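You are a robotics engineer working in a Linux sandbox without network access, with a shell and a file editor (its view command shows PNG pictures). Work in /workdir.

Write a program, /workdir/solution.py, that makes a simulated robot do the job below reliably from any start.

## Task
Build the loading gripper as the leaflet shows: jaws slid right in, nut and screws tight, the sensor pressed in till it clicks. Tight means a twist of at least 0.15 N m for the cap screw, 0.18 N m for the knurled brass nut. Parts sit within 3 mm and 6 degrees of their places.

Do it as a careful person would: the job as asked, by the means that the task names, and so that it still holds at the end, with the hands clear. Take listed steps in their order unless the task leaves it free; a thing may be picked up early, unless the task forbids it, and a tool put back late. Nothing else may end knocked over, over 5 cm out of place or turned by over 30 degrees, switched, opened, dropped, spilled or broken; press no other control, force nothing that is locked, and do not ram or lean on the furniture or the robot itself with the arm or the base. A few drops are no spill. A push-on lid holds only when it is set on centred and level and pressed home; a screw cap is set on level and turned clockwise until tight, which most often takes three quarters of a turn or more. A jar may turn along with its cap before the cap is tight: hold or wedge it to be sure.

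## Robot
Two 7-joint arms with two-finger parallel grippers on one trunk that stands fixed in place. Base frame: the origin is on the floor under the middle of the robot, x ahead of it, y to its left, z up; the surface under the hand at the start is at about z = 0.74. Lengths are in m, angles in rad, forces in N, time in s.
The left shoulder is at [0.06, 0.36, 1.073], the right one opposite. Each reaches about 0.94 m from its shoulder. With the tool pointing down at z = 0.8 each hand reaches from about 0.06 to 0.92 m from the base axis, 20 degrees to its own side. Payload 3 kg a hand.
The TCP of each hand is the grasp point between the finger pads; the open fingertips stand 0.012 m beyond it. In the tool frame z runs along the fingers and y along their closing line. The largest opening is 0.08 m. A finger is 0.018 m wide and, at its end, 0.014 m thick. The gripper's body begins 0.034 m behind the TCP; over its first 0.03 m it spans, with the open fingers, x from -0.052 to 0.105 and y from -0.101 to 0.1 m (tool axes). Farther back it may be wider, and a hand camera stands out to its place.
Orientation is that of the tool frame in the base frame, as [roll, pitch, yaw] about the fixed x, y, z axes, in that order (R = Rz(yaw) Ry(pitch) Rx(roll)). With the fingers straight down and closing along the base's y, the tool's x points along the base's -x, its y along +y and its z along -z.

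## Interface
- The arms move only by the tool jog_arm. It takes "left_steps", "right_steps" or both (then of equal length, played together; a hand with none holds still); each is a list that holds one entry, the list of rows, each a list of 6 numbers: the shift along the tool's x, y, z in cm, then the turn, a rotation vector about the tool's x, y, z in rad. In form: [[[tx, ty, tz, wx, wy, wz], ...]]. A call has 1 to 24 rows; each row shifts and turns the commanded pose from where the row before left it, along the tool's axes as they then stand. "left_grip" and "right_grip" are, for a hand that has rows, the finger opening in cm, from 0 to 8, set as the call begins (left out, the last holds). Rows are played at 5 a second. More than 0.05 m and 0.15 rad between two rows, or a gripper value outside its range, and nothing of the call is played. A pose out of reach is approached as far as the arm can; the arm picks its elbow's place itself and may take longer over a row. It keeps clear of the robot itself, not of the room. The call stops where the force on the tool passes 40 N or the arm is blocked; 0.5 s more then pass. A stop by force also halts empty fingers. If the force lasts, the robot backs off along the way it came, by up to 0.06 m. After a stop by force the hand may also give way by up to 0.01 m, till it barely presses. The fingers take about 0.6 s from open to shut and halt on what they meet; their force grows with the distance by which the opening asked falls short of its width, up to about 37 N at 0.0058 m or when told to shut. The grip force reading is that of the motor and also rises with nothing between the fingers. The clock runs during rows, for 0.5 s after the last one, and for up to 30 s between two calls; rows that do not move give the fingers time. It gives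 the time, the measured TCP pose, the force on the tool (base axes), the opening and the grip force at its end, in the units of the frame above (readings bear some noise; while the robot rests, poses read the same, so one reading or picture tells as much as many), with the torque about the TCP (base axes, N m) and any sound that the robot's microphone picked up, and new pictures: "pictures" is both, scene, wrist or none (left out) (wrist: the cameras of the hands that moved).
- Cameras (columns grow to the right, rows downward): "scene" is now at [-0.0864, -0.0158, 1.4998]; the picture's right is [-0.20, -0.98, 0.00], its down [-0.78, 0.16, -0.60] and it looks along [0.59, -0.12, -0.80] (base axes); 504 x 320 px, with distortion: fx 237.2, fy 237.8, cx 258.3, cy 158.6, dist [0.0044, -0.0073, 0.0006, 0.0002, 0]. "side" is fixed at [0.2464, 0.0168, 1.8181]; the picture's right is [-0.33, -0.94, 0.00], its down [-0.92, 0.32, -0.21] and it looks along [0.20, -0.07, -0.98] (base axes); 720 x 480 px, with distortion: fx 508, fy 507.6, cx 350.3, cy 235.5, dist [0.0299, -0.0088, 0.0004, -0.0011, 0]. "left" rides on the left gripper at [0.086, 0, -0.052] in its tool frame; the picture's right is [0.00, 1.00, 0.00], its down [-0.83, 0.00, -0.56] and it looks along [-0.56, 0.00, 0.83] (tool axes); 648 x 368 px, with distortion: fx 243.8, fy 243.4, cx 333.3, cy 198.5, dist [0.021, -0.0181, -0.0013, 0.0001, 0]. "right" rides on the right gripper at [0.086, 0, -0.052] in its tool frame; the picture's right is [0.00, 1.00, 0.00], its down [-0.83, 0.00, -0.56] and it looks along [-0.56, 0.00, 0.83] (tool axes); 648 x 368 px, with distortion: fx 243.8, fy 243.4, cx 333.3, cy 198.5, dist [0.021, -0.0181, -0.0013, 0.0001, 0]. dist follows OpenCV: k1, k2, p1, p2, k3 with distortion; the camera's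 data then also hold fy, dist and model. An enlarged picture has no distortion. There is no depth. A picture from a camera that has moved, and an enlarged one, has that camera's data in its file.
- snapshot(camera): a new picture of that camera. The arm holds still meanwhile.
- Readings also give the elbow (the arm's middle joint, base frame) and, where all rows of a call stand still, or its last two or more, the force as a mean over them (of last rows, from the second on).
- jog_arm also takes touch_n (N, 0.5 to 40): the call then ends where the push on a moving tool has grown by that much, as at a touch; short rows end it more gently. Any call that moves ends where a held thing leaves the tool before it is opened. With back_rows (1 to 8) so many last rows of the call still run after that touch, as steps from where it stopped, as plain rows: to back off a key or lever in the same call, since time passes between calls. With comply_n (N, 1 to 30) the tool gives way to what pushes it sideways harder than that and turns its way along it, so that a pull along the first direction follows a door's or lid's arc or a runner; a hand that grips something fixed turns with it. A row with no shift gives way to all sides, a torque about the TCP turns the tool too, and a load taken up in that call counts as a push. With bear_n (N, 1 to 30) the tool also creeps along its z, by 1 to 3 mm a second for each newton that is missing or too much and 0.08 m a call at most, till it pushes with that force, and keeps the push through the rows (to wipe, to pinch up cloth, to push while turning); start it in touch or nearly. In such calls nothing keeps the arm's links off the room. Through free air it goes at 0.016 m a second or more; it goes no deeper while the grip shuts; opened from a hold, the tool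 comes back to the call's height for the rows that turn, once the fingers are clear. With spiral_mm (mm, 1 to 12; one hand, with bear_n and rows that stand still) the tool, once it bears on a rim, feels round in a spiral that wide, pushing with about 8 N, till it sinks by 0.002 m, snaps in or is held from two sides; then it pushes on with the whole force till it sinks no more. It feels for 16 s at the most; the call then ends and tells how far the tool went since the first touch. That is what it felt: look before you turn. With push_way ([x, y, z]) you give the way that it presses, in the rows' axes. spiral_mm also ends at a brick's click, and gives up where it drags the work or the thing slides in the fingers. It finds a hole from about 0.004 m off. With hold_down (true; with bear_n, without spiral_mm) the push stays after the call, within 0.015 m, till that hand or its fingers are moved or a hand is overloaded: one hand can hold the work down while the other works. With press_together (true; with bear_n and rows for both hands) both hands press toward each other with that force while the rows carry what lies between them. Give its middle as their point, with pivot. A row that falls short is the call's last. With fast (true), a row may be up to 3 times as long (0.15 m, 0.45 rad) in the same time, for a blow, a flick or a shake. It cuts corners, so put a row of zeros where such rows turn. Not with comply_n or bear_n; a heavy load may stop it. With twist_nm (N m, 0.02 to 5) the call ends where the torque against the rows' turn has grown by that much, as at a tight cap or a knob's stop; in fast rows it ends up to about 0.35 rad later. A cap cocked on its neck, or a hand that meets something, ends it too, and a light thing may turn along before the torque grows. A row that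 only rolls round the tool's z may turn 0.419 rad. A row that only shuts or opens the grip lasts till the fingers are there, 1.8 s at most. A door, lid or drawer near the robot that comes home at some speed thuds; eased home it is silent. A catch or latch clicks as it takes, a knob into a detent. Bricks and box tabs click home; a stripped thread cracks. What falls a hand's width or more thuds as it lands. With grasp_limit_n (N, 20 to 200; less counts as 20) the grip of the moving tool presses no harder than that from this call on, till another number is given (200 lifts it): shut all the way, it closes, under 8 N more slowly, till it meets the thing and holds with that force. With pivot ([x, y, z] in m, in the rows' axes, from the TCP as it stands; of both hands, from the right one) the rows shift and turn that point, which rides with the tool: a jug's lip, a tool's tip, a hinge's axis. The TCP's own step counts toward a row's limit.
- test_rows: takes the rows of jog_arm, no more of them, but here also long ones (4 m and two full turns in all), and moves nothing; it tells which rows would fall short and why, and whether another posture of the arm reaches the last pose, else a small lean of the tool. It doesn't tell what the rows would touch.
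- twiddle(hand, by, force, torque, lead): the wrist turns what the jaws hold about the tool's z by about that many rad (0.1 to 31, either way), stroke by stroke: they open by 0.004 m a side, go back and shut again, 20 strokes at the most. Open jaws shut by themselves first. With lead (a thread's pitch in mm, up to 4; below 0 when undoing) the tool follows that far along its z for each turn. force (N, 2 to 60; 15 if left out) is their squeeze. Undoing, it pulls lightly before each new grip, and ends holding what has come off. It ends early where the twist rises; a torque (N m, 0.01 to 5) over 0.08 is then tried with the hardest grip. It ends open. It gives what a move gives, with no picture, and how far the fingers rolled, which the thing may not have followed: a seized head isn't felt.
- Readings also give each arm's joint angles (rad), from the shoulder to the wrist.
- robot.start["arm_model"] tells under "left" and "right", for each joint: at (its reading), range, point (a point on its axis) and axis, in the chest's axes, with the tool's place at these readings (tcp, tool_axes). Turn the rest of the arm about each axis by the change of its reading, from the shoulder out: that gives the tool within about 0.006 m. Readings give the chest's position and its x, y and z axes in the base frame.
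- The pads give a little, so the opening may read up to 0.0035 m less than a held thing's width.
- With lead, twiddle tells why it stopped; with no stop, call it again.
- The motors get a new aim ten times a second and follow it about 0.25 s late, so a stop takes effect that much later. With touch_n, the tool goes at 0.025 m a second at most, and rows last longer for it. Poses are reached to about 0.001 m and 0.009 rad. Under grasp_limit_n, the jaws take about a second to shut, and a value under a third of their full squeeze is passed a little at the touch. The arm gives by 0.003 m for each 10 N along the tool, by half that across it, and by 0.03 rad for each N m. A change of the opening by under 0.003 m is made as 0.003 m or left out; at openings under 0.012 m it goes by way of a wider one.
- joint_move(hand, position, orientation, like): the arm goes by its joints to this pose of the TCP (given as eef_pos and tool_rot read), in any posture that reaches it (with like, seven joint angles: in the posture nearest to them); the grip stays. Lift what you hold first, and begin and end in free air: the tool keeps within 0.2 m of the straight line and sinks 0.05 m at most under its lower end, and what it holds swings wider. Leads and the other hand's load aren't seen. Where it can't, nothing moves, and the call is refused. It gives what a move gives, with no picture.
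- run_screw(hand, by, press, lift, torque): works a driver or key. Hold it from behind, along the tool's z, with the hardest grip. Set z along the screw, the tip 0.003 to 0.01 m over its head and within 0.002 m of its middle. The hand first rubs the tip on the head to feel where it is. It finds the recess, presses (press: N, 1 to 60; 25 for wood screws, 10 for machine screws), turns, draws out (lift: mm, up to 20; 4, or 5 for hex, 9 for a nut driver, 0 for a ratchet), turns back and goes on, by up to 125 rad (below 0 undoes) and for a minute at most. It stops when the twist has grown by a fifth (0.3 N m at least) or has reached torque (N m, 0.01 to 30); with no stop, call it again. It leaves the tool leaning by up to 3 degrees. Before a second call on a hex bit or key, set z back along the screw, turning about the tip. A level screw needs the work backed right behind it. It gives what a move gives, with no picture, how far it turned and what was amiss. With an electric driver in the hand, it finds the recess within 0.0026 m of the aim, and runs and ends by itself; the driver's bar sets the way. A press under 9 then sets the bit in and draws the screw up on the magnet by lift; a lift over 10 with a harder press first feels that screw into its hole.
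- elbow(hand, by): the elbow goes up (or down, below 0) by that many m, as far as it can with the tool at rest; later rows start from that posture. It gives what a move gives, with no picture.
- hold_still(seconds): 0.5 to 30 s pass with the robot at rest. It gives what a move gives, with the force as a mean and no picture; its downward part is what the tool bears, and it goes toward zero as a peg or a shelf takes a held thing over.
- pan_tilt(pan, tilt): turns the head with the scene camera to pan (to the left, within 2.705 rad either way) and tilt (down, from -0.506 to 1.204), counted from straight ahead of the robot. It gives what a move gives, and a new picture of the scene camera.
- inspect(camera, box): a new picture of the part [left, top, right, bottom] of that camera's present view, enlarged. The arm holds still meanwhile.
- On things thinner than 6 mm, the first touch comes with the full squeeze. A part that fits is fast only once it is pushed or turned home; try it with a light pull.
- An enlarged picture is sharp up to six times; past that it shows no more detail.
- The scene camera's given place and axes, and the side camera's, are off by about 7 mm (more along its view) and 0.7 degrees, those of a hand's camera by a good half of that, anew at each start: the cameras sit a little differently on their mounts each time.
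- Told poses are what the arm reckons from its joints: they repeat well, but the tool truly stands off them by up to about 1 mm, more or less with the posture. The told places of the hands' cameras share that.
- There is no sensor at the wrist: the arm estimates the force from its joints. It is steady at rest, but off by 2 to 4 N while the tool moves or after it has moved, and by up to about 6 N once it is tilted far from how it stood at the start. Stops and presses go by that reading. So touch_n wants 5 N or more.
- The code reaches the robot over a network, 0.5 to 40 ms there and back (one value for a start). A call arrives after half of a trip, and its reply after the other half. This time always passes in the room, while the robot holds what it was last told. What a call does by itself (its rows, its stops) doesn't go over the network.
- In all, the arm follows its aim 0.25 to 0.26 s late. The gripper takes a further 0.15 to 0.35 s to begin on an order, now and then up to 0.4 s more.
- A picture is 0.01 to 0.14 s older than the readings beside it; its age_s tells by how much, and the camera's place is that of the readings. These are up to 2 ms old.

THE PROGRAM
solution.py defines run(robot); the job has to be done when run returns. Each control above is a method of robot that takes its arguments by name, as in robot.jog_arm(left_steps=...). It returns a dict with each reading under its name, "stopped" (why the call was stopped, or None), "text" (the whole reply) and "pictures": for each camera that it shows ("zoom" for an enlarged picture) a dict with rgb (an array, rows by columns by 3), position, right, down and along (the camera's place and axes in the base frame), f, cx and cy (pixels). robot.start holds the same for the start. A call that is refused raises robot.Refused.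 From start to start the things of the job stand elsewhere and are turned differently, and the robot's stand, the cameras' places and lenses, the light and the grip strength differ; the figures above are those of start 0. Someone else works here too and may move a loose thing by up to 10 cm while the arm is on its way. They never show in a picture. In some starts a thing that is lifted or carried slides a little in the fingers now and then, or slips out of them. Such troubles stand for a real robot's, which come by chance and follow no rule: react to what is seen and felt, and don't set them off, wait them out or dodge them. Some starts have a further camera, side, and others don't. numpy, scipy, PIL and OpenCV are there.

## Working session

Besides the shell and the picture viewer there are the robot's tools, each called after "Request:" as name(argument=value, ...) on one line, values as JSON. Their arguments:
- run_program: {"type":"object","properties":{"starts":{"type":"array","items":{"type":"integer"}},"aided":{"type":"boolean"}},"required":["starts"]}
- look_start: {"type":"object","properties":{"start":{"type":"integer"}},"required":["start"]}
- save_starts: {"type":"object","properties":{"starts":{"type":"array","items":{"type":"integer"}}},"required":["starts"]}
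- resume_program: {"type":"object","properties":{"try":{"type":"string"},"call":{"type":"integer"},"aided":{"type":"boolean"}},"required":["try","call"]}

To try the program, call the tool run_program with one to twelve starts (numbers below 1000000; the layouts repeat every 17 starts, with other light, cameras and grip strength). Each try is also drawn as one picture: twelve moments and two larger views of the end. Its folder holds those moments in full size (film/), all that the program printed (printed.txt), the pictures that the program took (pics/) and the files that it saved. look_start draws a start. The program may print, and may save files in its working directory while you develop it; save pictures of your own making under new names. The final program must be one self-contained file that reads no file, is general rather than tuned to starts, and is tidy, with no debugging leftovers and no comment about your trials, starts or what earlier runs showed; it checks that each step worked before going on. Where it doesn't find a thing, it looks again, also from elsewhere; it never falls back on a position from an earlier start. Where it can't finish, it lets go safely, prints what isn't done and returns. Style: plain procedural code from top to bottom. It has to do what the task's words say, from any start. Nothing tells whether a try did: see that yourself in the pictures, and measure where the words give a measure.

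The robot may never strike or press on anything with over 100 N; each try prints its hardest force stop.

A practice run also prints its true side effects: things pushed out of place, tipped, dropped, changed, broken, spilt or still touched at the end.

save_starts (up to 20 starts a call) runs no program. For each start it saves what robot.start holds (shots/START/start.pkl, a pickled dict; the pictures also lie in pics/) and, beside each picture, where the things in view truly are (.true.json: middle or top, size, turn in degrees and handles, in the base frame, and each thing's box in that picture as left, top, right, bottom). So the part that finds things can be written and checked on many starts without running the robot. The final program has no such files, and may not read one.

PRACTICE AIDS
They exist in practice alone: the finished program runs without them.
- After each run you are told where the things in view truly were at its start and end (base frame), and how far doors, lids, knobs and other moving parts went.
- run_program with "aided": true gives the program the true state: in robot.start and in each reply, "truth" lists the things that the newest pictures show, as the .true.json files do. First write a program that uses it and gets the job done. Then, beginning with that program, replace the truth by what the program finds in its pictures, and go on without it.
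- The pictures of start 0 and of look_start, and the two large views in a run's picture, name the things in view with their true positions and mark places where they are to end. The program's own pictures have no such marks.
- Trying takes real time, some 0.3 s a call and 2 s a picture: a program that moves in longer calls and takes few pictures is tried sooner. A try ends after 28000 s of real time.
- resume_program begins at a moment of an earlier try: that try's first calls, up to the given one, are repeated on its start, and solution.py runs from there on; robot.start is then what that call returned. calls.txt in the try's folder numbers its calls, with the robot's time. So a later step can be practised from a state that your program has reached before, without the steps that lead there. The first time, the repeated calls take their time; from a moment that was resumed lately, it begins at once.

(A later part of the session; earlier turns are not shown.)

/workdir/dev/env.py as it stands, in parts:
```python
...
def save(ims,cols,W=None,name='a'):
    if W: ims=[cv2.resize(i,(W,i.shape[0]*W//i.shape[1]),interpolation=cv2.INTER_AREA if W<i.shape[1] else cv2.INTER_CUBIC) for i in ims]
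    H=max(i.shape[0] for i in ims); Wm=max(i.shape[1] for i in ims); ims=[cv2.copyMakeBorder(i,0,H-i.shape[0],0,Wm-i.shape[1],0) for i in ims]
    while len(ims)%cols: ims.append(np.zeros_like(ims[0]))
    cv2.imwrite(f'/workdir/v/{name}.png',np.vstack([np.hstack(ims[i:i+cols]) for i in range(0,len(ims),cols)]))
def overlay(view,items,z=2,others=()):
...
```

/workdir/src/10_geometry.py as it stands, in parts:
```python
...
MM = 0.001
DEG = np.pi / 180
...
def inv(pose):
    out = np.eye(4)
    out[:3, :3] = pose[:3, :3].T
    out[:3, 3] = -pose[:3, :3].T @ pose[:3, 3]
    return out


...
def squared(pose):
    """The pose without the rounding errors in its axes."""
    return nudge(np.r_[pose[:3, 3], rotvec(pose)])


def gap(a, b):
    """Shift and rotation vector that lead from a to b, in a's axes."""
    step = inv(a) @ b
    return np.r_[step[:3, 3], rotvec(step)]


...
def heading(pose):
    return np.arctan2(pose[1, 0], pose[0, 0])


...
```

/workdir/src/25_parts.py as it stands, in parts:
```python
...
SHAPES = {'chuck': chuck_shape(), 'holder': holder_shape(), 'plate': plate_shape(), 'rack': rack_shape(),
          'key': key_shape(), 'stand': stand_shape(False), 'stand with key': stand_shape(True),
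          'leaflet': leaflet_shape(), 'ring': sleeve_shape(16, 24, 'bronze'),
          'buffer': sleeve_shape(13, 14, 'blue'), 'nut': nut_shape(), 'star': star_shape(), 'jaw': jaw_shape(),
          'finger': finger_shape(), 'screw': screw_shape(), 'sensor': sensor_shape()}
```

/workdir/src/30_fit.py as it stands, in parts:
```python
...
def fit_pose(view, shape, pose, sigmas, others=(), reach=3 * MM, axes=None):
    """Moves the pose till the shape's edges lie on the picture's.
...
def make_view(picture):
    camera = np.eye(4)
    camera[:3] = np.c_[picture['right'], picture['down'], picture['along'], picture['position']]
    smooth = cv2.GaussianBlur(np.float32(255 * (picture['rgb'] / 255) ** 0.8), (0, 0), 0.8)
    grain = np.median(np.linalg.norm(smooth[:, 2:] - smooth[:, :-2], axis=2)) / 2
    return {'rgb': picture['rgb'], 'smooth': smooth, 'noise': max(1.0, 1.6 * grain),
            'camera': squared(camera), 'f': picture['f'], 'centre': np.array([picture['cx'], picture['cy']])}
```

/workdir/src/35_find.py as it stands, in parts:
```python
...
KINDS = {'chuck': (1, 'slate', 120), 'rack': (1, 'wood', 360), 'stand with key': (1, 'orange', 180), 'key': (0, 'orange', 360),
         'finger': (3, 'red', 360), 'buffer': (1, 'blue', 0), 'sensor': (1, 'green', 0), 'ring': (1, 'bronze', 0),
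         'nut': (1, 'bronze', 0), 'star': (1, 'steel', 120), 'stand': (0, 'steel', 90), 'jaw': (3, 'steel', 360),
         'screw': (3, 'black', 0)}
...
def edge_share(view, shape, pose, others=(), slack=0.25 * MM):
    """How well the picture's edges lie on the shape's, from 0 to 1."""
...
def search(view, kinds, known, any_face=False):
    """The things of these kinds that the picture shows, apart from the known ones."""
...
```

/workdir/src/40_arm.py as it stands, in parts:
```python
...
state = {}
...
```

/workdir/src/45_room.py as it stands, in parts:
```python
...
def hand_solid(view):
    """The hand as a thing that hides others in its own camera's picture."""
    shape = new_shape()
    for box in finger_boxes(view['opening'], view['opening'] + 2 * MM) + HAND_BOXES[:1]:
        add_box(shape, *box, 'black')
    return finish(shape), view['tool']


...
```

```bash
cd /workdir; cat src/60_carry.py
```

```text
# ---------------------------------------------------------------- measuring from near by

def close_up(hand, thing, margin=8 * MM, pose=None):
    return zoom_on(hand, apply(thing['pose'] if pose is None else pose, SHAPES[thing['kind']]['corners']), margin)


def follow(things, old, new):
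    """Moves things along with something whose pose has changed."""
    for thing in things:
        thing['pose'] = squared(new @ inv(old) @ thing['pose'])


def resight_body(hand):
    """Measures the body afresh with this hand's camera; all that sits on it follows."""
    chuck, shape = things_of('chuck')[0], SHAPES['chuck']
    view = zoom_on(hand, apply(chuck['pose'], shape['corners'][shape['corners'][:, 2] > -1 * MM]), 0)
    seen, share = fit_pose(view, shape, chuck['pose'], [1 * MM, 1 * MM, 1 * MM, 1e-5, 1e-5, 0.005], screens(view, chuck), 2.5 * MM)
    note('  body', gap(chuck['pose'], seen) / MM, round(share, 2))
    if share > 0.35:
        follow(things_of('chuck', 'holder', 'plate') + things_of(*KINDS, at='fitted'), chuck['pose'], seen)
    return seen


def still_there(view, thing):
    shape, others = SHAPES[thing['kind']], screens(view, thing)
    if shown_share(view, shape, thing['pose'], others) < 0.85:
        return True
    starts = (thing['pose'], scan(view, shape, thing['pose'], 7 * MM, others=others)[1])
    return any(likeness(view, shape, settle(view, shape, start, others), others) > 0.25 for start in starts)


def review(hand):
    """Looks whether the loose things near the hand are still where they were."""
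    view = photograph(hand, WIDE)
    near = [thing for thing in state['things'] if thing['at'] == 'table' and np.linalg.norm((thing['pose'] - tool(hand))[:2, 3]) < 0.22]
    gone = [thing for thing in near if not still_there(view, thing) and not still_there(close_up(hand, thing, 15 * MM), thing)]
    for thing in gone:
        show(view, SHAPES[thing['kind']], thing['pose'])
        forget(thing)
    if gone:
        raise Trouble(f'the {gone[0]["kind"]} has been moved')


def sight_loose(hand, thing):
    """Measures a loose thing. Returns the move that leads from its old pose to the new."""
    view, shape = close_up(hand, thing), SHAPES[thing['kind']]
    others = screens(view, thing)
    starts = [thing['pose'], scan(view, shape, thing['pose'], 6 * MM, others=others, coloured=False)[1]]
    poses = [settle(view, shape, settle(view, shape, start, others), others, 1 * MM) for start in starts]
    score, seen = max(((edge_share(view, shape, pose, others), pose) for pose in poses), key=lambda pair: pair[0])
    if abs(seen[2, 2]) > 0.99:
        seen = unspun(thing['kind'], seen, thing['pose'])
    note('  sight', thing['kind'], gap(thing['pose'], seen) / MM, round(score, 2))
    show(view, shape, seen, others)
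    if score < 0.35:
        forget(next((base for base in things_of(thing['at'])), thing))
        raise Trouble(f'the {thing["kind"]} is not where it was')
    change, thing['pose'] = seen @ inv(thing['pose']), seen
    if score > 0.6:
        thing.pop('score', None)
    return change


def fit_held(view, shape, pose, others):
    """The score and pose of a thing that may have slid and turned between the pads; the least change is the likeliest."""
    pads = view['tool'] @ shift(z=7 * MM)

    def rated(start):
        seen = fit_pose(view, shape, start, [2 * MM, 0.3 * MM, 2 * MM, 0.01, 0.06, 0.01], others, 1 * MM, pads)[0]
        slide = gap(pads, seen @ inv(pose) @ pads)
        return edge_share(view, shape, seen, others) - 8 * np.linalg.norm(slide[:3]) - 0.3 * np.linalg.norm(slide[3:]), seen
    best = rated(pose)
    for angles, reach in (([0], 4 * MM), (range(-30, 31, 3), 9 * MM)):
        if best[0] < 0.8 or len(angles) == 1:
            tried = [scan(view, shape, pads @ turn(Y * angle * DEG) @ inv(pads) @ pose, reach, pads[:3, [0, 2]].T, others, False) for angle in angles]
            best = max([best] + [rated(start) for start in best_of(tried, 4)], key=lambda pair: pair[0])
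    return best


def sight_held(hand):
    """Measures how the held thing sits in the fingers."""
    thing, hold = state['held'][hand]
    shape = SHAPES[thing['kind']]
    view = close_up(hand, thing, 7 * MM, tool(hand) @ hold)
    score, seen = fit_held(view, shape, view['tool'] @ hold, screens(view, thing))
    seen = unspun(thing['kind'], seen, view['tool'] @ hold)
    note('  held', gap(view['tool'] @ shift(z=7 * MM), seen @ inv(hold) @ shift(z=7 * MM)) / MM, round(score, 2), reading(hand, 'width') / MM)
    show(view, shape, seen, screens(view, thing))
    if score < 0.35:
        thing['puts'] = np.inf
        raise Trouble(f'it is not clear how the {thing["kind"]} sits in the fingers')
    state['held'][hand] = (thing, inv(view['tool']) @ seen)


def riders(thing):
    """The jaw, finger and screw that slide in a slot together with this one of them."""
    body = pose_of('chuck')[:3, 3]
    return [other for other in things_of('jaw', 'finger', 'screw', at='fitted')
            if unit((other['pose'][:3, 3] - body)[:2]) @ unit((thing['pose'][:3, 3] - body)[:2]) > 0]


def sight_slider(hand, thing):
    """Measures a jaw, or the finger on it, wherever along its slot it stands; its riders follow. Returns its pose."""
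    group, shape, old = riders(thing), SHAPES[thing['kind']], thing['pose']
    for slides in ([0], range(-12, 25, 3)):
        view = zoom_on(hand, np.vstack([apply(old @ shift(x * MM), shape['corners']) for x in slides]), 5 * MM)
        tried = []
        for x in slides:
            start = old @ shift(x * MM)
            others = screens(view, *group) + [(other, start @ inv(old) @ at) for other, at in solids_of(group) if at is not old]
            seen = fit_pose(view, shape, start, [1 * MM, 1 * MM, 0.3 * MM, 0.002, 0.002, 0.02], others, 2 * MM)[0]
            tried.append((edge_share(view, shape, seen, others), seen))
        score, seen = max(tried, key=lambda pair: pair[0])
        note('  slider', thing['kind'], gap(old, seen) / MM, round(score, 2))
        show(view, shape, seen, others)
        if score > 0.7 and np.linalg.norm(gap(old, seen)[:3]) < 2 * MM:
            break
    if score < 0.4:
        raise Trouble(f'the {thing["kind"]} is not to be seen in its place')
    follow(group, old, levelled(seen, old))
    return seen


def sight_base(hand, base):
    """Measures the thing that is to take the held one. Returns its pose."""
    if base['at'] in ('fixed', 'fitted'):
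        seen = resight_body(hand)
        if base['kind'] != 'holder':
            return seen if base['kind'] == 'chuck' else sight_slider(hand, base)
    view = close_up(hand, base, 5 * MM)
    shape, others, loose = SHAPES[base['kind']], screens(view, base), base['at'] == 'table'
    if shown_share(view, shape, base['pose'], others) < 0.15:
        return base['pose']
    starts = [base['pose'], scan(view, shape, base['pose'], 5 * MM, others=others, coloured=False)[1]]
    poses = [fit_pose(view, shape, start, [1 * MM, 1 * MM, (1 if loose else 0.3) * MM, 0.002, 0.002, 0.02], others, 2 * MM)[0]
             for start in starts]
    score, seen = max(((edge_share(view, shape, pose, others) - 0.05 * i, pose) for i, pose in enumerate(poses)), key=lambda pair: pair[0])
    note('  base', base['kind'], gap(base['pose'], seen) / MM, round(score, 2))
    show(view, shape, seen, others)
    if score < 0.3:
        if loose:
            forget(base)
        raise Trouble(f'the {base["kind"]} is not where it was')
    base['pose'] = levelled(seen, base['pose'])
    return seen


def sight_fitted(hand, thing):
    """Measures a thing on the body. Returns its pose and how well that agrees with the picture."""
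    resight_body(hand)
    view, shape = close_up(hand, thing, 10 * MM), SHAPES[thing['kind']]
    others, outward = screens(view, thing), unit(np.cross(Z, thing['pose'][:3, 1]))
    starts = [thing['pose'], scan(view, shape, thing['pose'], 9 * MM, (outward, Z), others, False)[1]]
    poses = [unspun(thing['kind'], fit_pose(view, shape, start, [2 * MM] * 3 + [0.01, 0.01, 0.1], others, 2.5 * MM)[0], start)
             for start in starts]
    score, seen = max(((edge_share(view, shape, pose, others) - 0.08 * i, pose) for i, pose in enumerate(poses)), key=lambda pair: pair[0])
    note('  fitted', thing['kind'], gap(thing['pose'], seen) / MM, round(score, 2))
    show(view, shape, seen, others)
    return seen, score


def look_at(thing):
    """Brings a camera to look at a thing on the body from outside. Returns the hand."""
    point = middle_of(thing)
    out = point - pose_of('chuck')[:3, 3]
    yaws = np.arctan2(out[1], out[0]) + np.pi + np.arange(-30, 31, 15) * DEG if np.linalg.norm(out[:2]) > 0.02 else np.arange(12) * 30 * DEG
    height = max(point[2] + 0.08, pose_of('chuck')[2, 3] + 0.115)
    hand = go_over([shift(*point[:2], height) @ turn(Z * yaw) @ DOWN for yaw in yaws], 0, 0.06)[0]
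    if reading(hand, 'width') < 0.055:
        grip(hand, 0.06)
    return hand


def sits(thing, seen, score):
    off = gap(thing['pose'], seen)
    return score > 0.35 and np.linalg.norm(off[:2]) < 2.2 * MM and abs(off[2]) < 2.5 * MM and np.linalg.norm(off[3:]) < 5 * DEG


def confirm(hand, thing):
    """Checks that a thing that has been fitted sits in its place; if not, it counts as loose again."""
    seen, score = sight_fitted(hand, thing)
    if not sits(thing, seen, score):
        seen, score = sight_fitted(look_at(thing), thing)
    if sits(thing, seen, score) or (thing['kind'] == 'jaw' and score > 0.35 and abs(gap(thing['pose'], seen)[2]) < 2.5 * MM):
        thing['pose'] = levelled(seen, thing['pose'])
        return
    thing.update(pose=seen, at='table')
    if score < 0.5:
        forget(thing)
    raise Trouble(f'the {thing["kind"]} does not sit in its place')


# ---------------------------------------------------------------- taking and leaving things

def arrive(hand, target, speed=0.1, **options):
    """A straight move in free air."""
    for _ in range(3):
        reply = move(hand, target, speed, **options)
        if reply['stopped']:
            raise Trouble(f'the {hand} hand met something: {reply["stopped"]}')
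        miss = gap(tool(hand), target)
        note('  arrive', _, miss / MM)
        if np.linalg.norm(miss[:3]) < 1.1 * MM + speed / 100 and np.linalg.norm(miss[3:]) < 0.011:
            return
        state['aim'][hand] = tool(hand)
        options.pop('opening', None)
    if np.linalg.norm(miss[:3]) > 2.5 * MM:
        raise Trouble(f'the {hand} hand cannot get there')


def creep(hand, target, speed, force=8.0):
    """A slow straight move that ends at a touch. Returns how far the hand stayed short of the target.

    The force reading drifts as the arm moves, so a touch counts only if the hand is held up a second time."""
    for _ in range(2):
        reply = move(hand, target, speed, touch_n=force)
        short = np.linalg.norm(gap(tool(hand), target)[:3])
        note('  creep', gap(tool(hand), target) / MM, reading(hand, 'force'), (reply['stopped'] or '')[:60])
        if not reply['stopped'] or short < 2 * MM:
            break
        speed = min(speed, 0.006)
    return short


def grip(hand, opening, squeeze=200):
    jog(hand, [STILL], opening, grasp_limit_n=squeeze)
    return float(reading(hand, 'width'))


def take(leg):
    thing, hand, pose = leg['thing'], leg['hand'], leg['from']
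    thing.setdefault('tried', []).append((hand, leg['grip']))
    travel(hand, hover_over(pose @ leg['grip']), leg['from joints'])
    if reading(hand, 'width') < 0.055:
        grip(hand, 0.06)
    review(hand)
    pose = sight_loose(hand, thing) @ pose
    tip = apply(pose @ leg['grip'], [(x, 0, 12 * MM) for x in (-9 * MM, 9 * MM)])[:, 2].min()
    over = apply(pose, SHAPES[thing['kind']]['corners'])[:, 2].max() + 8 * MM - tip
    arrive(hand, raised(pose @ leg['grip'], over), 0.15, opening=leg['width'] + 2 * PLAY)
    pose = sight_loose(hand, thing) @ pose
    grasp = pose @ leg['grip']
    arrive(hand, raised(grasp, over - 4 * MM), 0.03)
    if creep(hand, raised(grasp, 3 * MM), 0.025) > 2 * MM or creep(hand, grasp, 0.005) > 2 * MM:
        raise Trouble(f'the fingers came down on something by the {thing["kind"]}')
    aside = gap(tool(hand), grasp)[:3] * [1, 0, 1]
    width = grip(hand, 0, 20 if thing['kind'] == 'buffer' else 200)
    note('  grip', width / MM, reading(hand, 'grip_force'), reading(hand, 'force'))
    if not (2.5 * MM if 'rough' in leg else leg['width'] - 4 * MM) < width < leg['width'] + 1.5 * MM:
        raise Trouble(f'the fingers missed the {thing["kind"]}')
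    state['held'][hand] = (thing, shift(*aside) @ inv(leg['grip']))
    thing.update(at='hand', puts=np.inf if 'rough' in leg else 0)
    lifted = raised(grasp, 0.02)
    jog(hand, rows_to(state['aim'][hand], lifted, 0.035) + rows_to(lifted, hover_over(grasp), 0.1))


def let_go(hand, pose, at):
    """Opens the fingers on a thing that then rests at this pose, and draws the hand up."""
    thing = state['held'].pop(hand)[0]
    thing.update(pose=pose, at=at)
    grip(hand, reading(hand, 'width') + 2 * PLAY + 1 * MM)
    move(hand, raised(tool(hand), 0.02), 0.05)
    move(hand, hover_over(tool(hand)), 0.15, opening=0.06)


def has_slid(leg):
    slide = gap(np.eye(4), shift(z=-7 * MM) @ state['held'][leg['hand']][1] @ leg['grip'] @ shift(z=7 * MM))
    return np.linalg.norm(slide[:3]) > 2 * MM or np.linalg.norm(slide[3:]) > 4 * DEG


def check_hold(leg):
    sight_held(leg['hand'])
    if has_slid(leg):
        raise Trouble(f'the {state["held"][leg["hand"]][0]["kind"]} has slid in the fingers')


def bring(leg):
    """Carries the held thing over its place and measures both. Returns the thing's pose for letting go, and at rest."""
    hand, place = leg['hand'], leg['site']
    local, lift = inv(place['on']['pose']) @ leg['to'], leg['to'][2, 3] - place['poses'][0][2, 3]
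    travel(hand, raised(leg['to'] @ leg['grip'], max(place['entry'] - lift, 0) + place['above']), leg['to joints'])
    base = sight_base(hand, place['on'])
    check_hold(leg)
    return base @ local, raised(base @ local, -lift)


def downward(hand):
    return (-tool(hand)[2, :3]).tolist()


def enter(hand, mouth, depth):
    """Takes the held thing that far into or over what takes it, feeling for the way if it lands on the rim.

    mouth is the tool's pose when the two just meet. Returns the sideways shift that the tool was led by."""
    arrive(hand, raised(mouth, 2.5 * MM), 0.04)
    if creep(hand, raised(mouth, -depth), 0.005, 8) > depth - 2.5 * MM:
        reply = jog(hand, [STILL] * 3, bear_n=9, spiral_mm=3.5, push_way=downward(hand))
        note('  spiral', (tool(hand) - mouth)[:3, 3] / MM, reply['text'].splitlines()[-1])
        if mouth[2, 3] - tool(hand)[2, 3] < 2.5 * MM:
            raise Trouble('it does not go in')
    aside = (tool(hand) - mouth)[:2, 3]
    return shift(*aside * (np.linalg.norm(aside) > 0.7 * MM))


def lower(leg):
    """Sets the held thing down or puts it over or into what takes it."""
    hand, (pose, rest) = leg['hand'], bring(leg)
    back = inv(state['held'][hand][1])
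    mouth, end = raised(rest, leg['site']['entry']) @ back, pose @ back
    way = mouth[2, 3] - end[2, 3]
    if way > 4 * MM:
        end = enter(hand, mouth, min(way, 6 * MM)) @ end
    else:
        arrive(hand, raised(end, 4 * MM), 0.04)
    if way > 12 * MM and creep(hand, raised(end, 3 * MM), 0.02, 12) > 3 * MM:
        raise Trouble('it does not go down')
    if tool(hand)[2, 3] > end[2, 3] + 0.5 * MM and creep(hand, end, 0.005, 8) > 2.5 * MM:
        raise Trouble('it does not go home')
    let_go(hand, rest, leg['site']['at'])


def put_down(hand):
    """Lays the held thing on an open part of the table by touch, as near to its usual face as can be, and each time turned anew."""
    thing, hold = state['held'][hand]
    shape, (_, (leaning,), (height,)) = SHAPES[thing['kind']], laying_down(thing['kind'], inv(hold)[None])
    spot = [*open_spot((0.47, 0.15 * SIDE[hand]), shape['radius'], relief()), state['table'] + height]
    above = np.linalg.norm(apply(hold, shape['corners']), axis=1).max() + 0.02
    state['spin'] += 137 * DEG
    poses = [placed(turn(Z * state['spin']) @ spin @ leaning, spot) for spin in SPINS]
    options = {'width': float(reading(hand, 'width')), 'hands': [hand], 'lifts': (0, 2, 5, 10, 20)}
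    try:
        pose = go_over(poses[:8], above, **options)[1]
    except Trouble:
        pose = go_over(poses, above, **options)[1]
    note('put down', thing['kind'], pose[:3, 3], pose[:3, 2], (pose @ hold)[2, :3])
    creep(hand, pose, 0.012, 6)
    let_go(hand, tool(hand) @ hold, 'table')
    forget(thing)


def lift_clear(hand):
    """Draws a hand straight up from whatever it was doing; it lets go of what is held fast."""
    state['aim'][hand] = start = tool(hand)
    thing, hold = state['held'].get(hand, (None, np.eye(4)))
    if min(start[2, 3], (start @ hold)[2, 3] + 0.03) > state['table'] + 0.165:
        return
    if thing and creep(hand, raised(start, 0.025), 0.015, 12) > 5 * MM and tool(hand)[2, 3] < start[2, 3] + 0.01:
        move(hand, start, 0.02)
        let_go(hand, start @ hold, 'table')
        return
    if not thing and reading(hand, 'grip_force') > 10 and reading(hand, 'width') > 2.5 * MM:
        grip(hand, reading(hand, 'width') + 2 * PLAY)
    move(hand, hover_over(tool(hand)), 0.08)


def persist(tries, step, *arguments):
    """Does a step; after a trouble it lifts the hands, looks for what is lost and has another go."""
    for attempt in range(tries):
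        try:
            for hand in HANDS if attempt else ():
                lift_clear(hand)
            look_again(thoroughly=False)
            return step(*arguments)
        except Trouble as trouble:
            print(f'Trouble: {trouble}.')
            note('TROUBLE', trouble)
    raise Trouble(f'{tries} goes have failed')


def pick_up(kind, goals):
    """Takes a thing of this kind, or one that is in its way. Returns the leg if the thing sits in the hand as planned."""
    look_again(thoroughly=False)
    if all(thing['at'] == 'fitted' for thing in things_of(kind)):
        look_again(thoroughly=True)
    if all(thing['at'] == 'fitted' for thing in things_of(kind)):
        raise Trouble(f'a {kind} is nowhere to be seen')
    leg = choose_leg(kind, goals) or clearing_leg(kind)
    take(leg)
    if 'rough' not in leg:
        sight_held(leg['hand'])
        return None if has_slid(leg) else leg


def go_on_with(hand, kind, goals):
    """The next leg for the thing in this hand; if there is none, or too many have failed, the thing is put down."""
    thing = state['held'][hand][0]
    if thing['puts'] < 5:
        sight_held(hand)
        leg = onward_leg(hand, goals if thing['puts'] < 3 and thing['kind'] == kind else [])
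        if leg:
            return leg
    put_down(hand)


def carry(kind, places, put):
    """Takes a thing of this kind to one of its places, by way of others if it has to be taken anew, and fits it by put."""
    for _ in range(9):
        goals = places()
        leg = go_on_with(*state['held'], kind, goals) if state['held'] else pick_up(kind, goals)
        if not leg:
            continue
        thing = state['held'][leg['hand']][0]
        thing['puts'] += 1
        if any(leg['site'] is goal for goal in goals):
            put(leg)
            if thing['at'] == 'fitted':
                confirm(leg['hand'], thing)
            elif thing['at'] == 'stand':
                sight_loose(leg['hand'], thing)
            thing.update(puts=0, tried=[])
            return
        lower(leg)
    raise Trouble(f'the {kind} does not get to its place')
```

```bash
cd /workdir; cat src/70_steps.py
```

```text
# ---------------------------------------------------------------- the steps of the leaflet
# Each step does only what is still to be done, so it can be begun again after a trouble.
# Heights are in mm over the floor of the slots, or over the foot of the part that takes the next.

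POST_TOP, JAW_OUT, NUT_START, NUT_HOME, SCREW_START, SCREW_HOME, SENSOR_HOME = 49.7, 42, 58.6, 51, -0.5, -7.5, 38
PITCH = 1.25
STROKES = ((240, 0), (120, 3), (60, 6))  # turns (degrees) after which the key fits its socket again, and their costs
NUT_TWIST, SCREW_TWIST = 0.26, 0.38  # well over what counts as tight, since the arm only estimates the twist


def slot(i):
    return pose_of('chuck') @ turn(Z * 120 * i * DEG)


def on_slot(kind, i):
    """The fitted thing of this kind on a slot, or None."""
    return next((thing for thing in things_of(kind, at='fitted') if (inv(slot(i)) @ thing['pose'])[0, 3] > 0), None)


def fit_on_post(kind, height, lifts):
    def places():
        poses = [slot(0) @ shift(z=height * MM) @ turn(Z * np.pi / 3) @ spin for spin in SPINS[::8 if kind == 'star' else 1]]
        return [site(poses, lifts, on=things_of('chuck')[0], at='fitted', entry=(POST_TOP - height) * MM)]
    if not things_of(kind, at='fitted'):
        carry(kind, places, lower)


def jaw_sites(i):
    return [site([slot(i) @ shift(JAW_OUT * MM)], sweep=[shift(x * MM) for x in (0, 25, 52)], on=things_of('chuck')[0], at='fitted',
                 entry=0, above=0.08)]


def slide_in(leg):
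    """Sets the held jaw's nose on the ledge and slides it along its slot to the ring; each go at another height."""
    hand, pose = leg['hand'], bring(leg)[0]
    jaw, hold = state['held'][hand]
    height = (-0.4, 0.0, 0.5)[jaw['puts'] % 3]

    def at(out, higher=0.0):
        return pose @ shift(out * MM, 0, (height + higher) * MM) @ inv(hold)
    arrive(hand, at(51, 3), 0.05)
    creep(hand, at(51), 0.005)
    for out, speed in ((40, 0.007), (22, 0.02), (3, 0.02), (-1.5, 0.004)):
        if creep(hand, at(out), speed, 14 if out > 0 else 10) > 3.5 * MM:
            creep(hand, at(53, 0.4), 0.008, 20)
            raise Trouble('the jaw sticks in its slot')
    let_go(hand, pose, 'fitted')


def stands_out(thing):
    """How far a jaw, or the finger on it, stands out of its place along the slot."""
    return (thing['pose'] - pose_of('chuck'))[:3, 3] @ thing['pose'][:3, 0] - (JAW_OUT + 6 * (thing['kind'] == 'finger')) * MM


def push_jaw(i):
    """Pushes a jaw that stands out of its place in again with the shut fingers, and checks it."""
    shown = on_slot('finger', i) or on_slot('jaw', i)
    for _ in range(3):
        out = stands_out(shown)
        note('jaw', i, 'out', out / MM)
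        if out < 1.4 * MM:
            return
        behind = slot(i) @ shift((JAW_OUT + 26 + 4) * MM + out, 0, 17 * MM)
        poses = [behind @ turn(Y * tilt * DEG) @ shift(9 * MM, 0, 12 * MM) @ spin @ DOWN for tilt in (0, 20) for spin in SPINS[::12]]
        hand, pose = go_over(poses, 0.07, lifts=(0, 5) if shown['kind'] == 'jaw' else (0, 7, 14))
        arrive(hand, raised(pose, 0.03), opening=0)
        if creep(hand, pose, 0.02) > 2 * MM:
            raise Trouble('the fingers do not get behind the jaw')
        creep(hand, shift(*-slot(i)[:3, 0] * (out + 6 * MM)) @ pose, 0.005, 10)
        move(hand, pose, 0.03)
        move(hand, hover_over(pose))
        follow(riders(shown), slot(i), slot(i) @ shift(-out))
        sight_base(look_at(shown), shown)
    raise Trouble('a jaw does not stay in')


def fit_jaws():
    for i in range(3):
        if not on_slot('jaw', i):
            carry('jaw', lambda: jaw_sites(i), slide_in)
            checkpoint(f'jaw{i}')
        push_jaw(i)


def nut_sites():
    return [site([pose_of('chuck') @ shift(z=NUT_START * MM) @ spin for spin in SPINS], on=things_of('chuck')[0], at='fitted',
                 entry=4 * MM, sweep=[turn(-Z * angle) for angle in (0, 1.0, 2.0, 3.1)], centred=True)]


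def start_nut(leg):
    """Sets the held nut on its thread and gives it half a turn."""
    hand, pose = leg['hand'], bring(leg)[0]
    hold = state['held'][hand][1]
    arrive(hand, raised(pose, 7 * MM) @ inv(hold), 0.04)
    creep(hand, raised(pose, 3 * MM) @ inv(hold), 0.005)
    jog(hand, [STILL] * 8, bear_n=6)
    if (tool(hand) @ hold - pose)[2, 3] > 2.2 * MM:
        jog(hand, [STILL] * 3, bear_n=8, spiral_mm=3)
    note('  nut on', gap(pose, tool(hand) @ hold) / MM, reading(hand, 'force'))
    if (tool(hand) @ hold - pose)[2, 3] > 2.2 * MM:
        raise Trouble('the nut does not go on its thread')
    jog(hand, [gap(np.eye(4), hold @ turn(-Z * 0.14) @ inv(hold))] * 22, bear_n=6)
    note('  nut turned', gap(pose, tool(hand) @ hold) / MM, reading(hand, 'force'))
    let_go(hand, raised(pose, -0.5 * MM), 'fitted')


def turn_to_middle(hand, point):
    """The upright tool pose at this point, with the wrist at least a radian from its ends."""
    low, high = joint_range(hand)
    roll = reading(hand, 'joint angles')[6]
    return placed(turn(Z * (heading(tool(hand) @ DOWN) + SIDE[hand] * (np.clip(roll, low[6] + 1, high[6] - 1) - roll))) @ DOWN, point)


def twist_held(hand, angle):
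    """Grips, turns on by that angle while the pads slip, and opens. Returns the twist that the thing withstood."""
    grip(hand, 0)
    jog(hand, rolls(angle, 0.03))
    loaded = reading(hand, 'torque')[2]
    grip(hand, reading(hand, 'width') + 2 * PLAY)
    note('  twist', loaded - reading(hand, 'torque')[2], reading(hand, 'force'))
    return loaded - reading(hand, 'torque')[2]


def tighten_nut(nut):
    hand, pose = go_over([shift(*nut['pose'][:2, 3], nut['pose'][2, 3] + 13.5 * MM) @ spin @ DOWN for spin in SPINS], 0.05, 26.6 * MM, nut)
    height = (inv(pose_of('chuck')) @ nut['pose'])[2, 3] / MM
    resight_body(hand)
    for _ in range(6):
        grasp = placed(turn(Z * heading(tool(hand) @ DOWN)) @ DOWN, apply(pose_of('chuck'), Z * (height + 13.5) * MM))
        if tool(hand)[2, 3] > grasp[2, 3] + 0.02:
            arrive(hand, raised(grasp, 0.015), 0.06, opening=0.038)
        if creep(hand, grasp, 0.015) > 2 * MM:
            raise Trouble('the fingers came down on the nut')
        reply = call('twiddle', hand=hand, by=31, force=25, lead=PITCH, torque=NUT_TWIST)
        say('  twiddle', hand, reply)
        state['aim'][hand] = tool(hand)
        height = max(height - PITCH * abs(reply['fingers rolled']) / (2 * np.pi), NUT_HOME)
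        nut['pose'] = pose_of('chuck') @ shift(z=height * MM)
        if 'twist' in reply['text'] and height < NUT_HOME + 2:
            arrive(hand, turn_to_middle(hand, apply(pose_of('chuck'), Z * (NUT_HOME + 13.5) * MM)), 0.02)
            if twist_held(hand, 0.36) > 0.19:
                break
    else:
        raise Trouble('the nut does not get tight')
    nut['pose'] = pose_of('chuck') @ shift(z=NUT_HOME * MM)
    move(hand, hover_over(tool(hand)), 0.1)
    grip(hand, 0.06)
    seen, score = sight_fitted(hand, nut)
    if not sits(nut, seen, score):
        raise Trouble('the nut is not down on the star')
    sight_fitted(hand, things_of('star')[0])


def fit_nut():
    if not things_of('nut', at='fitted'):
        carry('nut', nut_sites, start_nut)
        checkpoint('nut on')
    tighten_nut(things_of('nut')[0])


def finger_sites(jaw):
    return [site([jaw['pose'] @ shift(6 * MM, 0, 27 * MM)], (0.2,), on=jaw, at='fitted', entry=7 * MM)]


def fit_fingers():
    for i in range(3):
        if not on_slot('finger', i):
            carry('finger', lambda: finger_sites(on_slot('jaw', i)), lower)
            checkpoint(f'finger{i}')


def screw_sites(finger):
    return [site(alike('screw', finger['pose'] @ shift(z=SCREW_START * MM)), (0, 2), on=finger, at='fitted', entry=(9.5 - SCREW_START) * MM)]


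def key_sites(finger, screw):
    """The key's tip a little over the screw's head, with room for a stroke; a leaning hand reaches farther but turns less."""
    tip = shift(*finger['pose'][:2, 3], screw['pose'][2, 3] + 30 * MM)
    return [site([tip @ spin for spin in SPINS], on=finger, screw=screw, at='screw', entry=0, above=0.03, centred=not cost, cost=cost,
                 tilt=27 * DEG, stroke=stroke * DEG, sweep=[turn(-Z * angle * DEG) for angle in np.linspace(0, stroke, 5)]) for stroke, cost in STROKES]


def screw_height(hand, screw, finger):
    """Measures how high the screw's tip stands over the finger's foot (mm)."""
    sight_slider(hand, finger)
    view, shape = close_up(hand, screw, 10 * MM), SHAPES['screw']
    others = screens(view, screw)
    poses = [fit_pose(view, shape, finger['pose'] @ shift(z=z * MM), [0.5 * MM, 0.5 * MM, 2 * MM] + [0.002] * 3, others, 1.5 * MM)[0]
             for z in np.arange(SCREW_HOME, 4, 2)]
    score, seen = max(((edge_share(view, shape, pose, others), pose) for pose in poses), key=lambda pair: pair[0])
    note('  screw', gap(finger['pose'], seen) / MM, round(score, 2))
    show(view, shape, seen, others)
    if score < 0.35:
        if shown_share(view, shape, screw['pose'], others) > 0.4:
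            forget(screw)
        raise Trouble('the screw is not to be seen in its hole')
    screw['pose'] = seen
    return gap(finger['pose'], seen)[2] / MM


def turn_key(hand, angle, step, axis):
    """One stroke with the key pressed on the screw. Returns whether the screw withstood the twist, also when tried slowly."""
    tip = state['held'][hand][1][:3, 3].tolist()
    jog(hand, [STILL] * 5, bear_n=7, push_way=axis.tolist())
    if not jog(hand, rolls(angle, step, axis), bear_n=7, push_way=axis.tolist(), pivot=tip, twist_nm=SCREW_TWIST)['stopped']:
        return False
    jog(hand, rolls(-0.15, 0.05, axis), pivot=tip)
    stopped = jog(hand, rolls(0.45, 0.02, axis), pivot=tip, twist_nm=SCREW_TWIST)['stopped']
    jog(hand, rolls(-0.12, 0.05, axis), pivot=tip)
    return 'torque' in (stopped or '')


def drive(leg):
    """Runs a screw home with the held key, stroke by stroke, and leaves its jaw pushed in."""
    hand, (finger, screw, stroke) = leg['hand'], map(leg['site'].get, ('on', 'screw', 'stroke'))
    start = bring(leg)[0] @ inv(state['held'][hand][1])
    for count in range(round(68 / stroke)):
        if count % round(17 / stroke) == 0:
            height = screw_height(hand, screw, finger)
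        hold = state['held'][hand][1]
        axis, tip = Z if hold[2, 2] < -np.cos(2 * DEG) else -hold[:3, 2], hold[:3, 3]
        start = turn(np.cross(start[:3, :3] @ axis, -Z)) @ start
        arrive(hand, placed(start, apply(finger['pose'], Z * (max(height, SCREW_HOME) + 26) * MM)) @ shift(*-tip), 0.04)
        tight = turn_key(hand, stroke, 0.41 if height > SCREW_HOME + 1.6 else 0.18, axis)
        note('  stroke', count, round(height, 1), (inv(finger['pose']) @ tool(hand) @ shift(*tip))[:3, 3] / MM, reading(hand, 'joint angles')[6], tight)
        if tight:
            move(hand, shift(*-finger['pose'][:3, 0] * (max(stands_out(finger), 0) + 1.2 * MM)) @ state['aim'][hand], 0.004)
        height -= PITCH * stroke / (2 * np.pi)
        turned = wrap(heading(start @ inv(tool(hand))) - stroke / 2) + stroke / 2
        clear = (apply(finger['pose'], Z * (max(height, SCREW_HOME) + 34) * MM) - apply(tool(hand), tip))[2]
        jog(hand, [np.r_[-axis * clear / 2, 0, 0, 0]] * 2 + [STILL] + rolls(-turned, 0.41, axis), pivot=tip.tolist())
        state['aim'][hand] = tool(hand)
        if tight:
            break
        check_hold(leg)
    move(hand, raised(tool(hand), 0.02), 0.05)
    screw['tight'] = screw_height(hand, screw, finger) < SCREW_HOME + 1 and tight
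    move(hand, raised(tool(hand), 0.03))
    if not screw['tight']:
        raise Trouble('the screw is not tight yet')


def fit_screws():
    for i in range(3):
        if not on_slot('screw', i):
            carry('screw', lambda: screw_sites(on_slot('finger', i)), lower)
            checkpoint(f'screw{i}')
    for i in range(3):
        if not on_slot('screw', i).get('tight'):
            carry('key', lambda: key_sites(on_slot('finger', i), on_slot('screw', i)), drive)
            checkpoint(f'tight{i}')


def return_key():
    if not any(abs(heading(key['pose'] @ inv(state['key at first']))) < 15 * DEG for key in things_of('key', at='stand')):
        carry('key', stand_sites, lower)


def clicked():
    return 'snap' in state['sounds'] or 'click' in state['sounds']


def press_sensor(sensor):
    """Presses the sensor home with the shut fingers, harder if it does not click."""
    top = Z * (SENSOR_HOME + 46 + 12) * MM
    hand, pose = go_over([pose_of('holder') @ shift(*top) @ spin @ DOWN for spin in SPINS], 0.05, without=sensor)
    resight_body(hand)
    pose = placed(pose, apply(pose_of('holder'), top))
    for force in (22, 33):
        if not clicked():
            arrive(hand, raised(pose, 0.008), 0.04, opening=0)
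            say('  press', hand, move(hand, raised(pose, -0.018), 0.004, touch_n=force))
            move(hand, raised(pose, 0.012), 0.03)
    move(hand, hover_over(pose), opening=0.06)
    sensor['pose'] = pose_of('holder') @ shift(z=SENSOR_HOME * MM)
    seen, score = sight_fitted(hand, sensor)
    if not sits(sensor, seen, score) or not (clicked() or gap(sensor['pose'], seen)[2] < 0.4 * MM):
        state['sounds'] = ''
        raise Trouble('the sensor has not clicked home')


def sensor_sites():
    holder = things_of('holder')[0]
    return [site(alike('sensor', holder['pose'] @ shift(z=(SENSOR_HOME + 2) * MM)), (0, 3), on=holder, at='fitted', entry=18 * MM)]


def fit_sensor():
    if not things_of('sensor', at='fitted'):
        carry('sensor', sensor_sites, lower)
        state['sounds'] = ''
        checkpoint('sensor in')
    press_sensor(things_of('sensor')[0])


def check_jaws():
    for i in range(3):
        sight_base(look_at(on_slot('finger', i)), on_slot('finger', i))
        push_jaw(i)


STEPS = [('finding the parts', 2, survey), ('the ring', 8, fit_on_post, 'ring', 0, (0.5, 4, 6, 8, 10)), ('the jaws', 14, fit_jaws),
         ('the buffer', 8, fit_on_post, 'buffer', 24, (0.5, 4)), ('the star', 8, fit_on_post, 'star', 38, (0.3,)),
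         ('the nut', 8, fit_nut), ('the fingers', 14, fit_fingers), ('the screws', 20, fit_screws), ('the sensor', 8, fit_sensor),
         ('checking the jaws', 4, check_jaws), ('putting the key back', 6, return_key)]


def leave():
    """Leaves nothing in the hands and takes them out of the way."""
    for hand, (thing, _) in list(state['held'].items()):
        if thing['kind'] == 'key' and thing['puts'] < 5 and things_of('stand'):
            return_key()
        else:
            put_down(hand)
    for hand in HANDS:
        travel(hand, parking(hand))


def work(steps):
    for i, (name, *step) in enumerate(steps):
        try:
            persist(*step)
            checkpoint(name)
        except Trouble as trouble:
            print(f'Stopped at {name}: {trouble}. Not done: {", ".join(step[0] for step in steps[i:])}.')
            for hand in HANDS:
                persist(2, lift_clear, hand)
            return
    print('The loading gripper is built.')


def run(robot):
    begin(robot)
    try:
        work(STEPS)
        persist(3, leave)
    except Trouble as trouble:
        print(f'The hands could not be cleared away: {trouble}.')
```

```bash
cd /workdir; cat runs/040_start11/pics/024_zoom.json; cat > dev/t16.py <<'E'
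exec(open('/workdir/dev/env.py').read())
def load(run,n):
    j=json.load(open(f'/workdir/runs/{run}/pics/{n:03d}_zoom.json')); j['rgb']=cv2.imread(f'/workdir/runs/{run}/pics/{n:03d}_zoom.png')[...,::-1].copy()
    return j
if __name__=='__main__':
    print(load('040_start11',24).keys())
E
python3 dev/t16.py; grep -h calibrate runs/04*/log.txt runs/037*/log.txt runs/035*/log.txt | cut -c1-200
```

```text
{"position": [0.4472, 0.0277, 0.9849], "right": [0.6716, 0.7409, 0.0011], "down": [0.6151, -0.5583, 0.5568], "along": [0.4132, -0.3732, -0.8306], "f": 513.9, "cx": 325.7, "cy": 312.5, "age_s": 0.106}dict_keys(['position', 'right', 'down', 'along', 'f', 'cx', 'cy', 'age_s', 'rgb'])
[43 c32] calibrate right [ 2.12   2.989 -0.348  2.909  3.674 -5.522  0.477  1.699 -1.41   6.366  5.143  6.154] [0.347 0.712 0.976 0.919 0.517 0.652] 5
[66 c48] calibrate left [ 0.753 -0.271  0.055 -0.412 -2.149 -1.501  3.89  -4.02  -3.217 -2.368 -5.46  -3.429] [0.241 0.539 0.542 0.914 0.199 0.579] 5
[42 c32] calibrate right [  1.364  -0.942 -26.852   4.411  -5.629  -5.611  -0.897  -8.159  19.137   1.219  -1.351   1.043] [ 0.114  0.324 31.635  2.259  0.735  5.839] 3
[42 c32] calibrate right [ 3.093  0.819  0.172 -2.895 -1.323 -8.299  3.843 -1.197 -0.03  -6.136 -4.004  4.533] [0.499 0.325 0.864 0.356 0.552 0.62 ] 5
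[66 c48] calibrate left [-0.759  0.558 -0.242  1.277 -0.919 -5.596 -1.578 -5.215 -0.429 -0.414 -1.63  -6.022] [0.575 0.724 0.833 0.812 0.487 0.58 ] 5
[42 c32] calibrate right [ 0.592 -4.169 -0.013 -0.827 -3.177  0.395  0.262  2.778 -3.526 -5.977 -5.226 -5.487] [0.299 0.572 0.55  0.566 0.442 0.342] 5
[66 c48] calibrate left [ 0.815 -0.155  0.296 -0.124 -0.985 -2.734  0.63  -0.058 -4.229 -2.214  4.154  0.946] [0.228 0.949 0.942 0.872 0.414 0.563] 5
[36 c26] calibrate right [-5.679  1.425 -0.082 -0.046  3.291  6.804 -0.637 -0.582 -6.067 -5.667  3.71   3.218] [0.54  0.33  0.481 0.191 0.172 0.47 ] 3
[60 c42] calibrate left [ 0.148  0.043 -0.522  0.806  0.254 -7.053 -1.898 -3.869 -1.274  1.512 -5.187 -2.859] [0.362 1.108 0.733 0.565 0.473 0.207] 5
[39 c32] calibrate right [ 2.774 -3.448  1.364  2.136 -3.167 -8.541  0.198  1.724  6.259 -5.272 -1.58   2.649] [ 4.223 23.819 31.758  5.518  3.735  8.994] 5
[62 c48] calibrate left [-0.122  0.28  -0.484  3.13  -1.378  1.156 -2.253 -3.943 10.954  1.206 -9.917 -2.177] [0.363 1.244 0.645 0.837 0.527 0.234] 5
[42 c32] calibrate right [ 0.194  0.679 -0.062 -0.504  0.895 -2.675  0.177 -0.051 -3.595 -1.104  1.188  0.272] [0.367 0.357 0.772 0.533 0.597 0.766] 5
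[64 c48] calibrate left [ 0.282  0.28  -0.105  0.071 -0.812  1.409 -3.683 -3.684 -3.57  -1.697  0.953 -0.294] [0.474 0.735 0.916 0.459 0.365 0.419] 5
[41 c32] calibrate right [ 6.322  2.608 -0.006  2.915 -2.053  6.386  3.458  2.647  2.486  5.177  7.893 -3.797] [0.086 0.18  0.63  0.274 0.678 0.248] 3
[63 c48] calibrate left [-0.196 -0.046 -0.629  0.675 -2.097 -0.829  4.409 -2.16  -6.87   0.866  4.691  7.141] [ 1.692  9.532 11.985  3.396  0.829  8.827] 5
[42 c32] calibrate right [-8.391  0.751 -0.146  1.375  3.122 -3.08  -4.193 -1.839 -0.502  8.317 -7.6    0.549] [0.255 0.273 0.774 0.468 0.252 0.465] 3
[65 c48] calibrate left [ 0.173  0.324 -0.218  0.147 -1.359  2.439 -1.826 -4.036 -1.184  0.402  6.856 -9.721] [0.492 0.566 0.671 0.729 0.246 0.23 ] 5
[40 c32] calibrate right [ 5.652 -1.155  0.057 -0.681 -6.643  0.42   2.081  3.817 -4.371 -1.114  4.697  2.406] [0.384 0.376 0.394 0.331 0.325 0.489] 5
[63 c48] calibrate left [-0.354 -1.067 -0.413 -1.228 -0.31   1.537  1.037  1.47  -5.761 -0.778 -0.402 -5.464] [0.264 0.409 0.84  0.871 0.364 0.484] 5
[39 c32] calibrate right [ 0.452 -1.522  0.49   1.109 -0.395 -3.775 -0.677 -1.565  3.718 -6.43   1.04   6.069] [0.681 0.543 1.296 0.616 0.442 0.828] 5
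[62 c48] calibrate left [ 0.391 -0.501  0.15  -0.853 -1.205  0.607 -1.486  4.082  3.183  3.111 -0.071 -7.721] [0.164 0.472 0.981 0.627 0.435 0.554] 5
[33 c26] calibrate right [-5.708  1.57  -0.084 -0.168  3.444  4.913 -0.731 -0.596 -5.877 -5.96   3.475  3.004] [0.198 0.333 0.452 0.622 0.419 0.363] 3
[56 c42] calibrate left [ 0.151  0.119  0.64   1.104  0.622 -4.175 -2.123 -3.251 -2.168  1.69  -3.523 -4.366] [0.604 0.217 0.729 0.714 0.267 0.322] 5
[39 c32] calibrate right [ 0.402  0.284 -0.524 -1.854  1.397 -1.307  0.146 -0.06  -3.529 -1.213  0.592  0.272] [0.581 0.71  0.854 0.531 0.365 0.458] 5
[62 c48] calibrate left [ 0.195  0.39  -0.631  0.937 -0.924  1.834 -3.747 -3.608 -3.472 -1.725  1.038  0.001] [0.137 0.623 0.726 0.836 0.445 0.586] 5
[43 c32] calibrate right [ 1.264 -1.493 -0.319  7.248  1.128 -1.97   1.85  -0.254  2.909 -2.379 -3.837  0.148] [0.62  0.571 0.848 0.408 0.531 0.5  ] 5
[66 c48] calibrate left [ 0.079 -0.344 -0.564  0.098 -1.673  0.808 -1.055 -1.675 -2.     1.722  2.712 -2.537] [0.759 0.603 1.044 0.694 0.228 0.602] 5
[40 c32] calibrate right [ 6.488  2.652 -0.614  3.618 -3.809  3.97   3.552  2.107  2.66   3.508  6.903 -3.117] [0.285 0.182 0.135 0.199 0.623 0.75 ] 3
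[62 c48] calibrate left [-0.261 -0.208 -0.528  0.774 -2.026  4.236  3.962 -1.819 -7.324  1.046  6.452  4.275] [0.908 2.107 0.634 3.646 0.306 4.31 ] 5
[38 c32] calibrate right [ 2.91   2.895 -0.794  3.502 -1.547 -7.518  4.66   2.472 -5.045  6.148 -8.679  3.249] [0.614 5.096 7.557 0.953 2.884 2.552] 5
[61 c48] calibrate left [-0.753 -0.865 -0.571  0.455 -0.429  0.696  2.238 -0.235  8.58  -5.514  5.242 -4.032] [0.461 0.701 0.647 0.635 0.389 0.522] 5
[42 c32] calibrate right [-8.213  1.131 -0.49   2.752  2.039 -1.011 -4.369 -1.681 -0.538  7.667 -6.263 -1.138] [0.339 0.36  0.467 0.727 0.488 0.362] 3
[66 c48] calibrate left [-0.389  0.351 -0.417  0.825  0.793 -0.149 -1.942 -3.731 -1.388  0.476  6.825 -9.477] [0.283 0.596 0.717 0.803 0.313 0.531] 5
[41 c32] calibrate right [ 5.338 -0.671 -0.055  0.407 -5.858  2.42   2.049  4.065 -4.607 -1.629  4.704  1.257] [0.403 0.409 1.545 0.509 0.768 0.488] 5
[64 c48] calibrate left [-0.39  -1.066 -0.458 -1.611 -0.602  0.133  1.034  1.596 -6.008 -1.213 -0.378 -4.761] [0.329 0.422 0.841 1.109 0.611 0.452] 5
[39 c32] calibrate right [ 0.759 -1.757 -0.339  0.956 -1.317 -0.422 -0.813 -1.84   4.062 -6.253  2.148  4.608] [0.437 0.127 0.902 0.565 0.417 0.796] 5
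[62 c48] calibrate left [ 0.244 -0.518 -0.77  -0.311 -0.333 -2.06  -1.352  3.859  3.428  2.591 -0.803 -6.706] [0.184 0.46  0.644 0.41  0.464 0.578] 5
[34 c26] calibrate right [-5.934  1.25  -0.081 -1.26   4.182  3.599 -0.792 -0.228 -6.33  -5.535  3.363  2.966] [0.201 0.19  0.423 0.279 0.204 0.157] 3
[57 c42] calibrate left [ 0.178 -0.066 -0.248  0.232 -0.051 -5.528 -1.792 -3.421 -1.905  0.879 -5.261 -2.998] [0.419 0.547 0.469 0.533 0.359 0.202] 5
```

```bash
cd /workdir; cat > dev/t16.py <<'E'
exec(open('/workdir/dev/env.py').read())
MOUNT=np.eye(4); MOUNT[:3]=np.c_[[0,1,0],[-0.83,0,-0.56],[-0.56,0,0.83],[0.086,0,-0.052]]; MOUNT=squared(MOUNT)
def load(run,n,hand):
    j=json.load(open(f'/workdir/runs/{run}/pics/{n}')); j['rgb']=cv2.imread(f'/workdir/runs/{run}/pics/{n[:-5]}.png')[...,::-1].copy()
    v=make_view(j); v.update(hand=hand,tool=v['camera']@inv(MOUNT),opening=0.08); return v
def zooms(run): return sorted(f for f in os.listdir(f'/workdir/runs/{run}/pics') if f.endswith('zoom.json'))
def fresh(): state.update(table=0.74,things=[],held={},wood={},doubted=[],lost=[{'kind': kind, 'near': None} for kind in KINDS for _ in range(KINDS[kind][0])])
if __name__=='__main__':
    run=sys.argv[1]; fresh(); fs=zooms(run)
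    vs=[load(run,f,h) for f,h in zip(fs[:5],'left left right right right'.split())]
    finds=[f for v in vs for f in search(v,['chuck'],[])]
    for f in finds: print(f['pose'][:3,3],heading(f['pose'])/DEG,f['score'])
    chuck=max(finds,key=lambda f:f['score']); shape=SHAPES['chuck']; ims=[]
    for f in fs[5:15]:
        v=load(run,f,'right'); others=[hand_solid(v)]
        seen = fit_pose(v, shape, chuck['pose'], [6 * MM] * 3 + [0.015] * 3, others, 9 * MM)[0]
        seen, share = fit_pose(v, shape, seen, [3 * MM] * 3 + [0.01] * 3, others, 2 * MM)
        print(f,gap(chuck['pose'],seen)/MM,round(share,2),round(edge_share(v,shape,seen,others),2),v['noise'])
        ims.append(overlay(v,[(shape,seen)],1,others))
    save(ims,2)
E
python3 dev/t16.py 040_start11
```

```text
[ 0.51  -0.03   0.793] 60.14485644002477 0.5843182161725294
[ 0.514 -0.027  0.796] 57.99619588135802 0.5251516343760596
024_zoom.json [ 3.407  2.426 -3.165  5.539 -4.389 -5.544] 0.84 0.76 1.9952946
028_zoom.json [ 8.528 -1.891 -2.968 -2.569 -8.205 -2.775] 0.85 0.73 2.085215
031_zoom.json [ -2.711  -1.265   9.947 -12.355 -21.591  18.025] 0.46 0.32 2.0791662
035_zoom.json [ 4.287  1.909 -4.952 -7.156 -4.441 23.759] 0.29 0.16 1.9633404
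038_zoom.json [  1.563   6.52   -9.454  17.894   2.247 -11.231] 0.23 0.15 1.776779
043_zoom.json [ 2.714  1.777  4.78  14.983 -7.539 -3.199] 0.39 0.21 1.92353
047_zoom.json [  2.087   0.207  -5.091  -4.073 -11.648  53.2  ] 0.32 0.18 1.9216557
050_zoom.json [  3.524  -5.062  -7.859 -35.677  13.64    7.144] 0.45 0.3 1.9311224
054_zoom.json [  7.182   2.151   1.452  41.234 -11.724 -19.867] 0.48 0.36 1.9335464
057_zoom.json [ 7.413  2.77   2.756  3.979 -6.977 -4.198] 0.96 0.8 1.8411397
```

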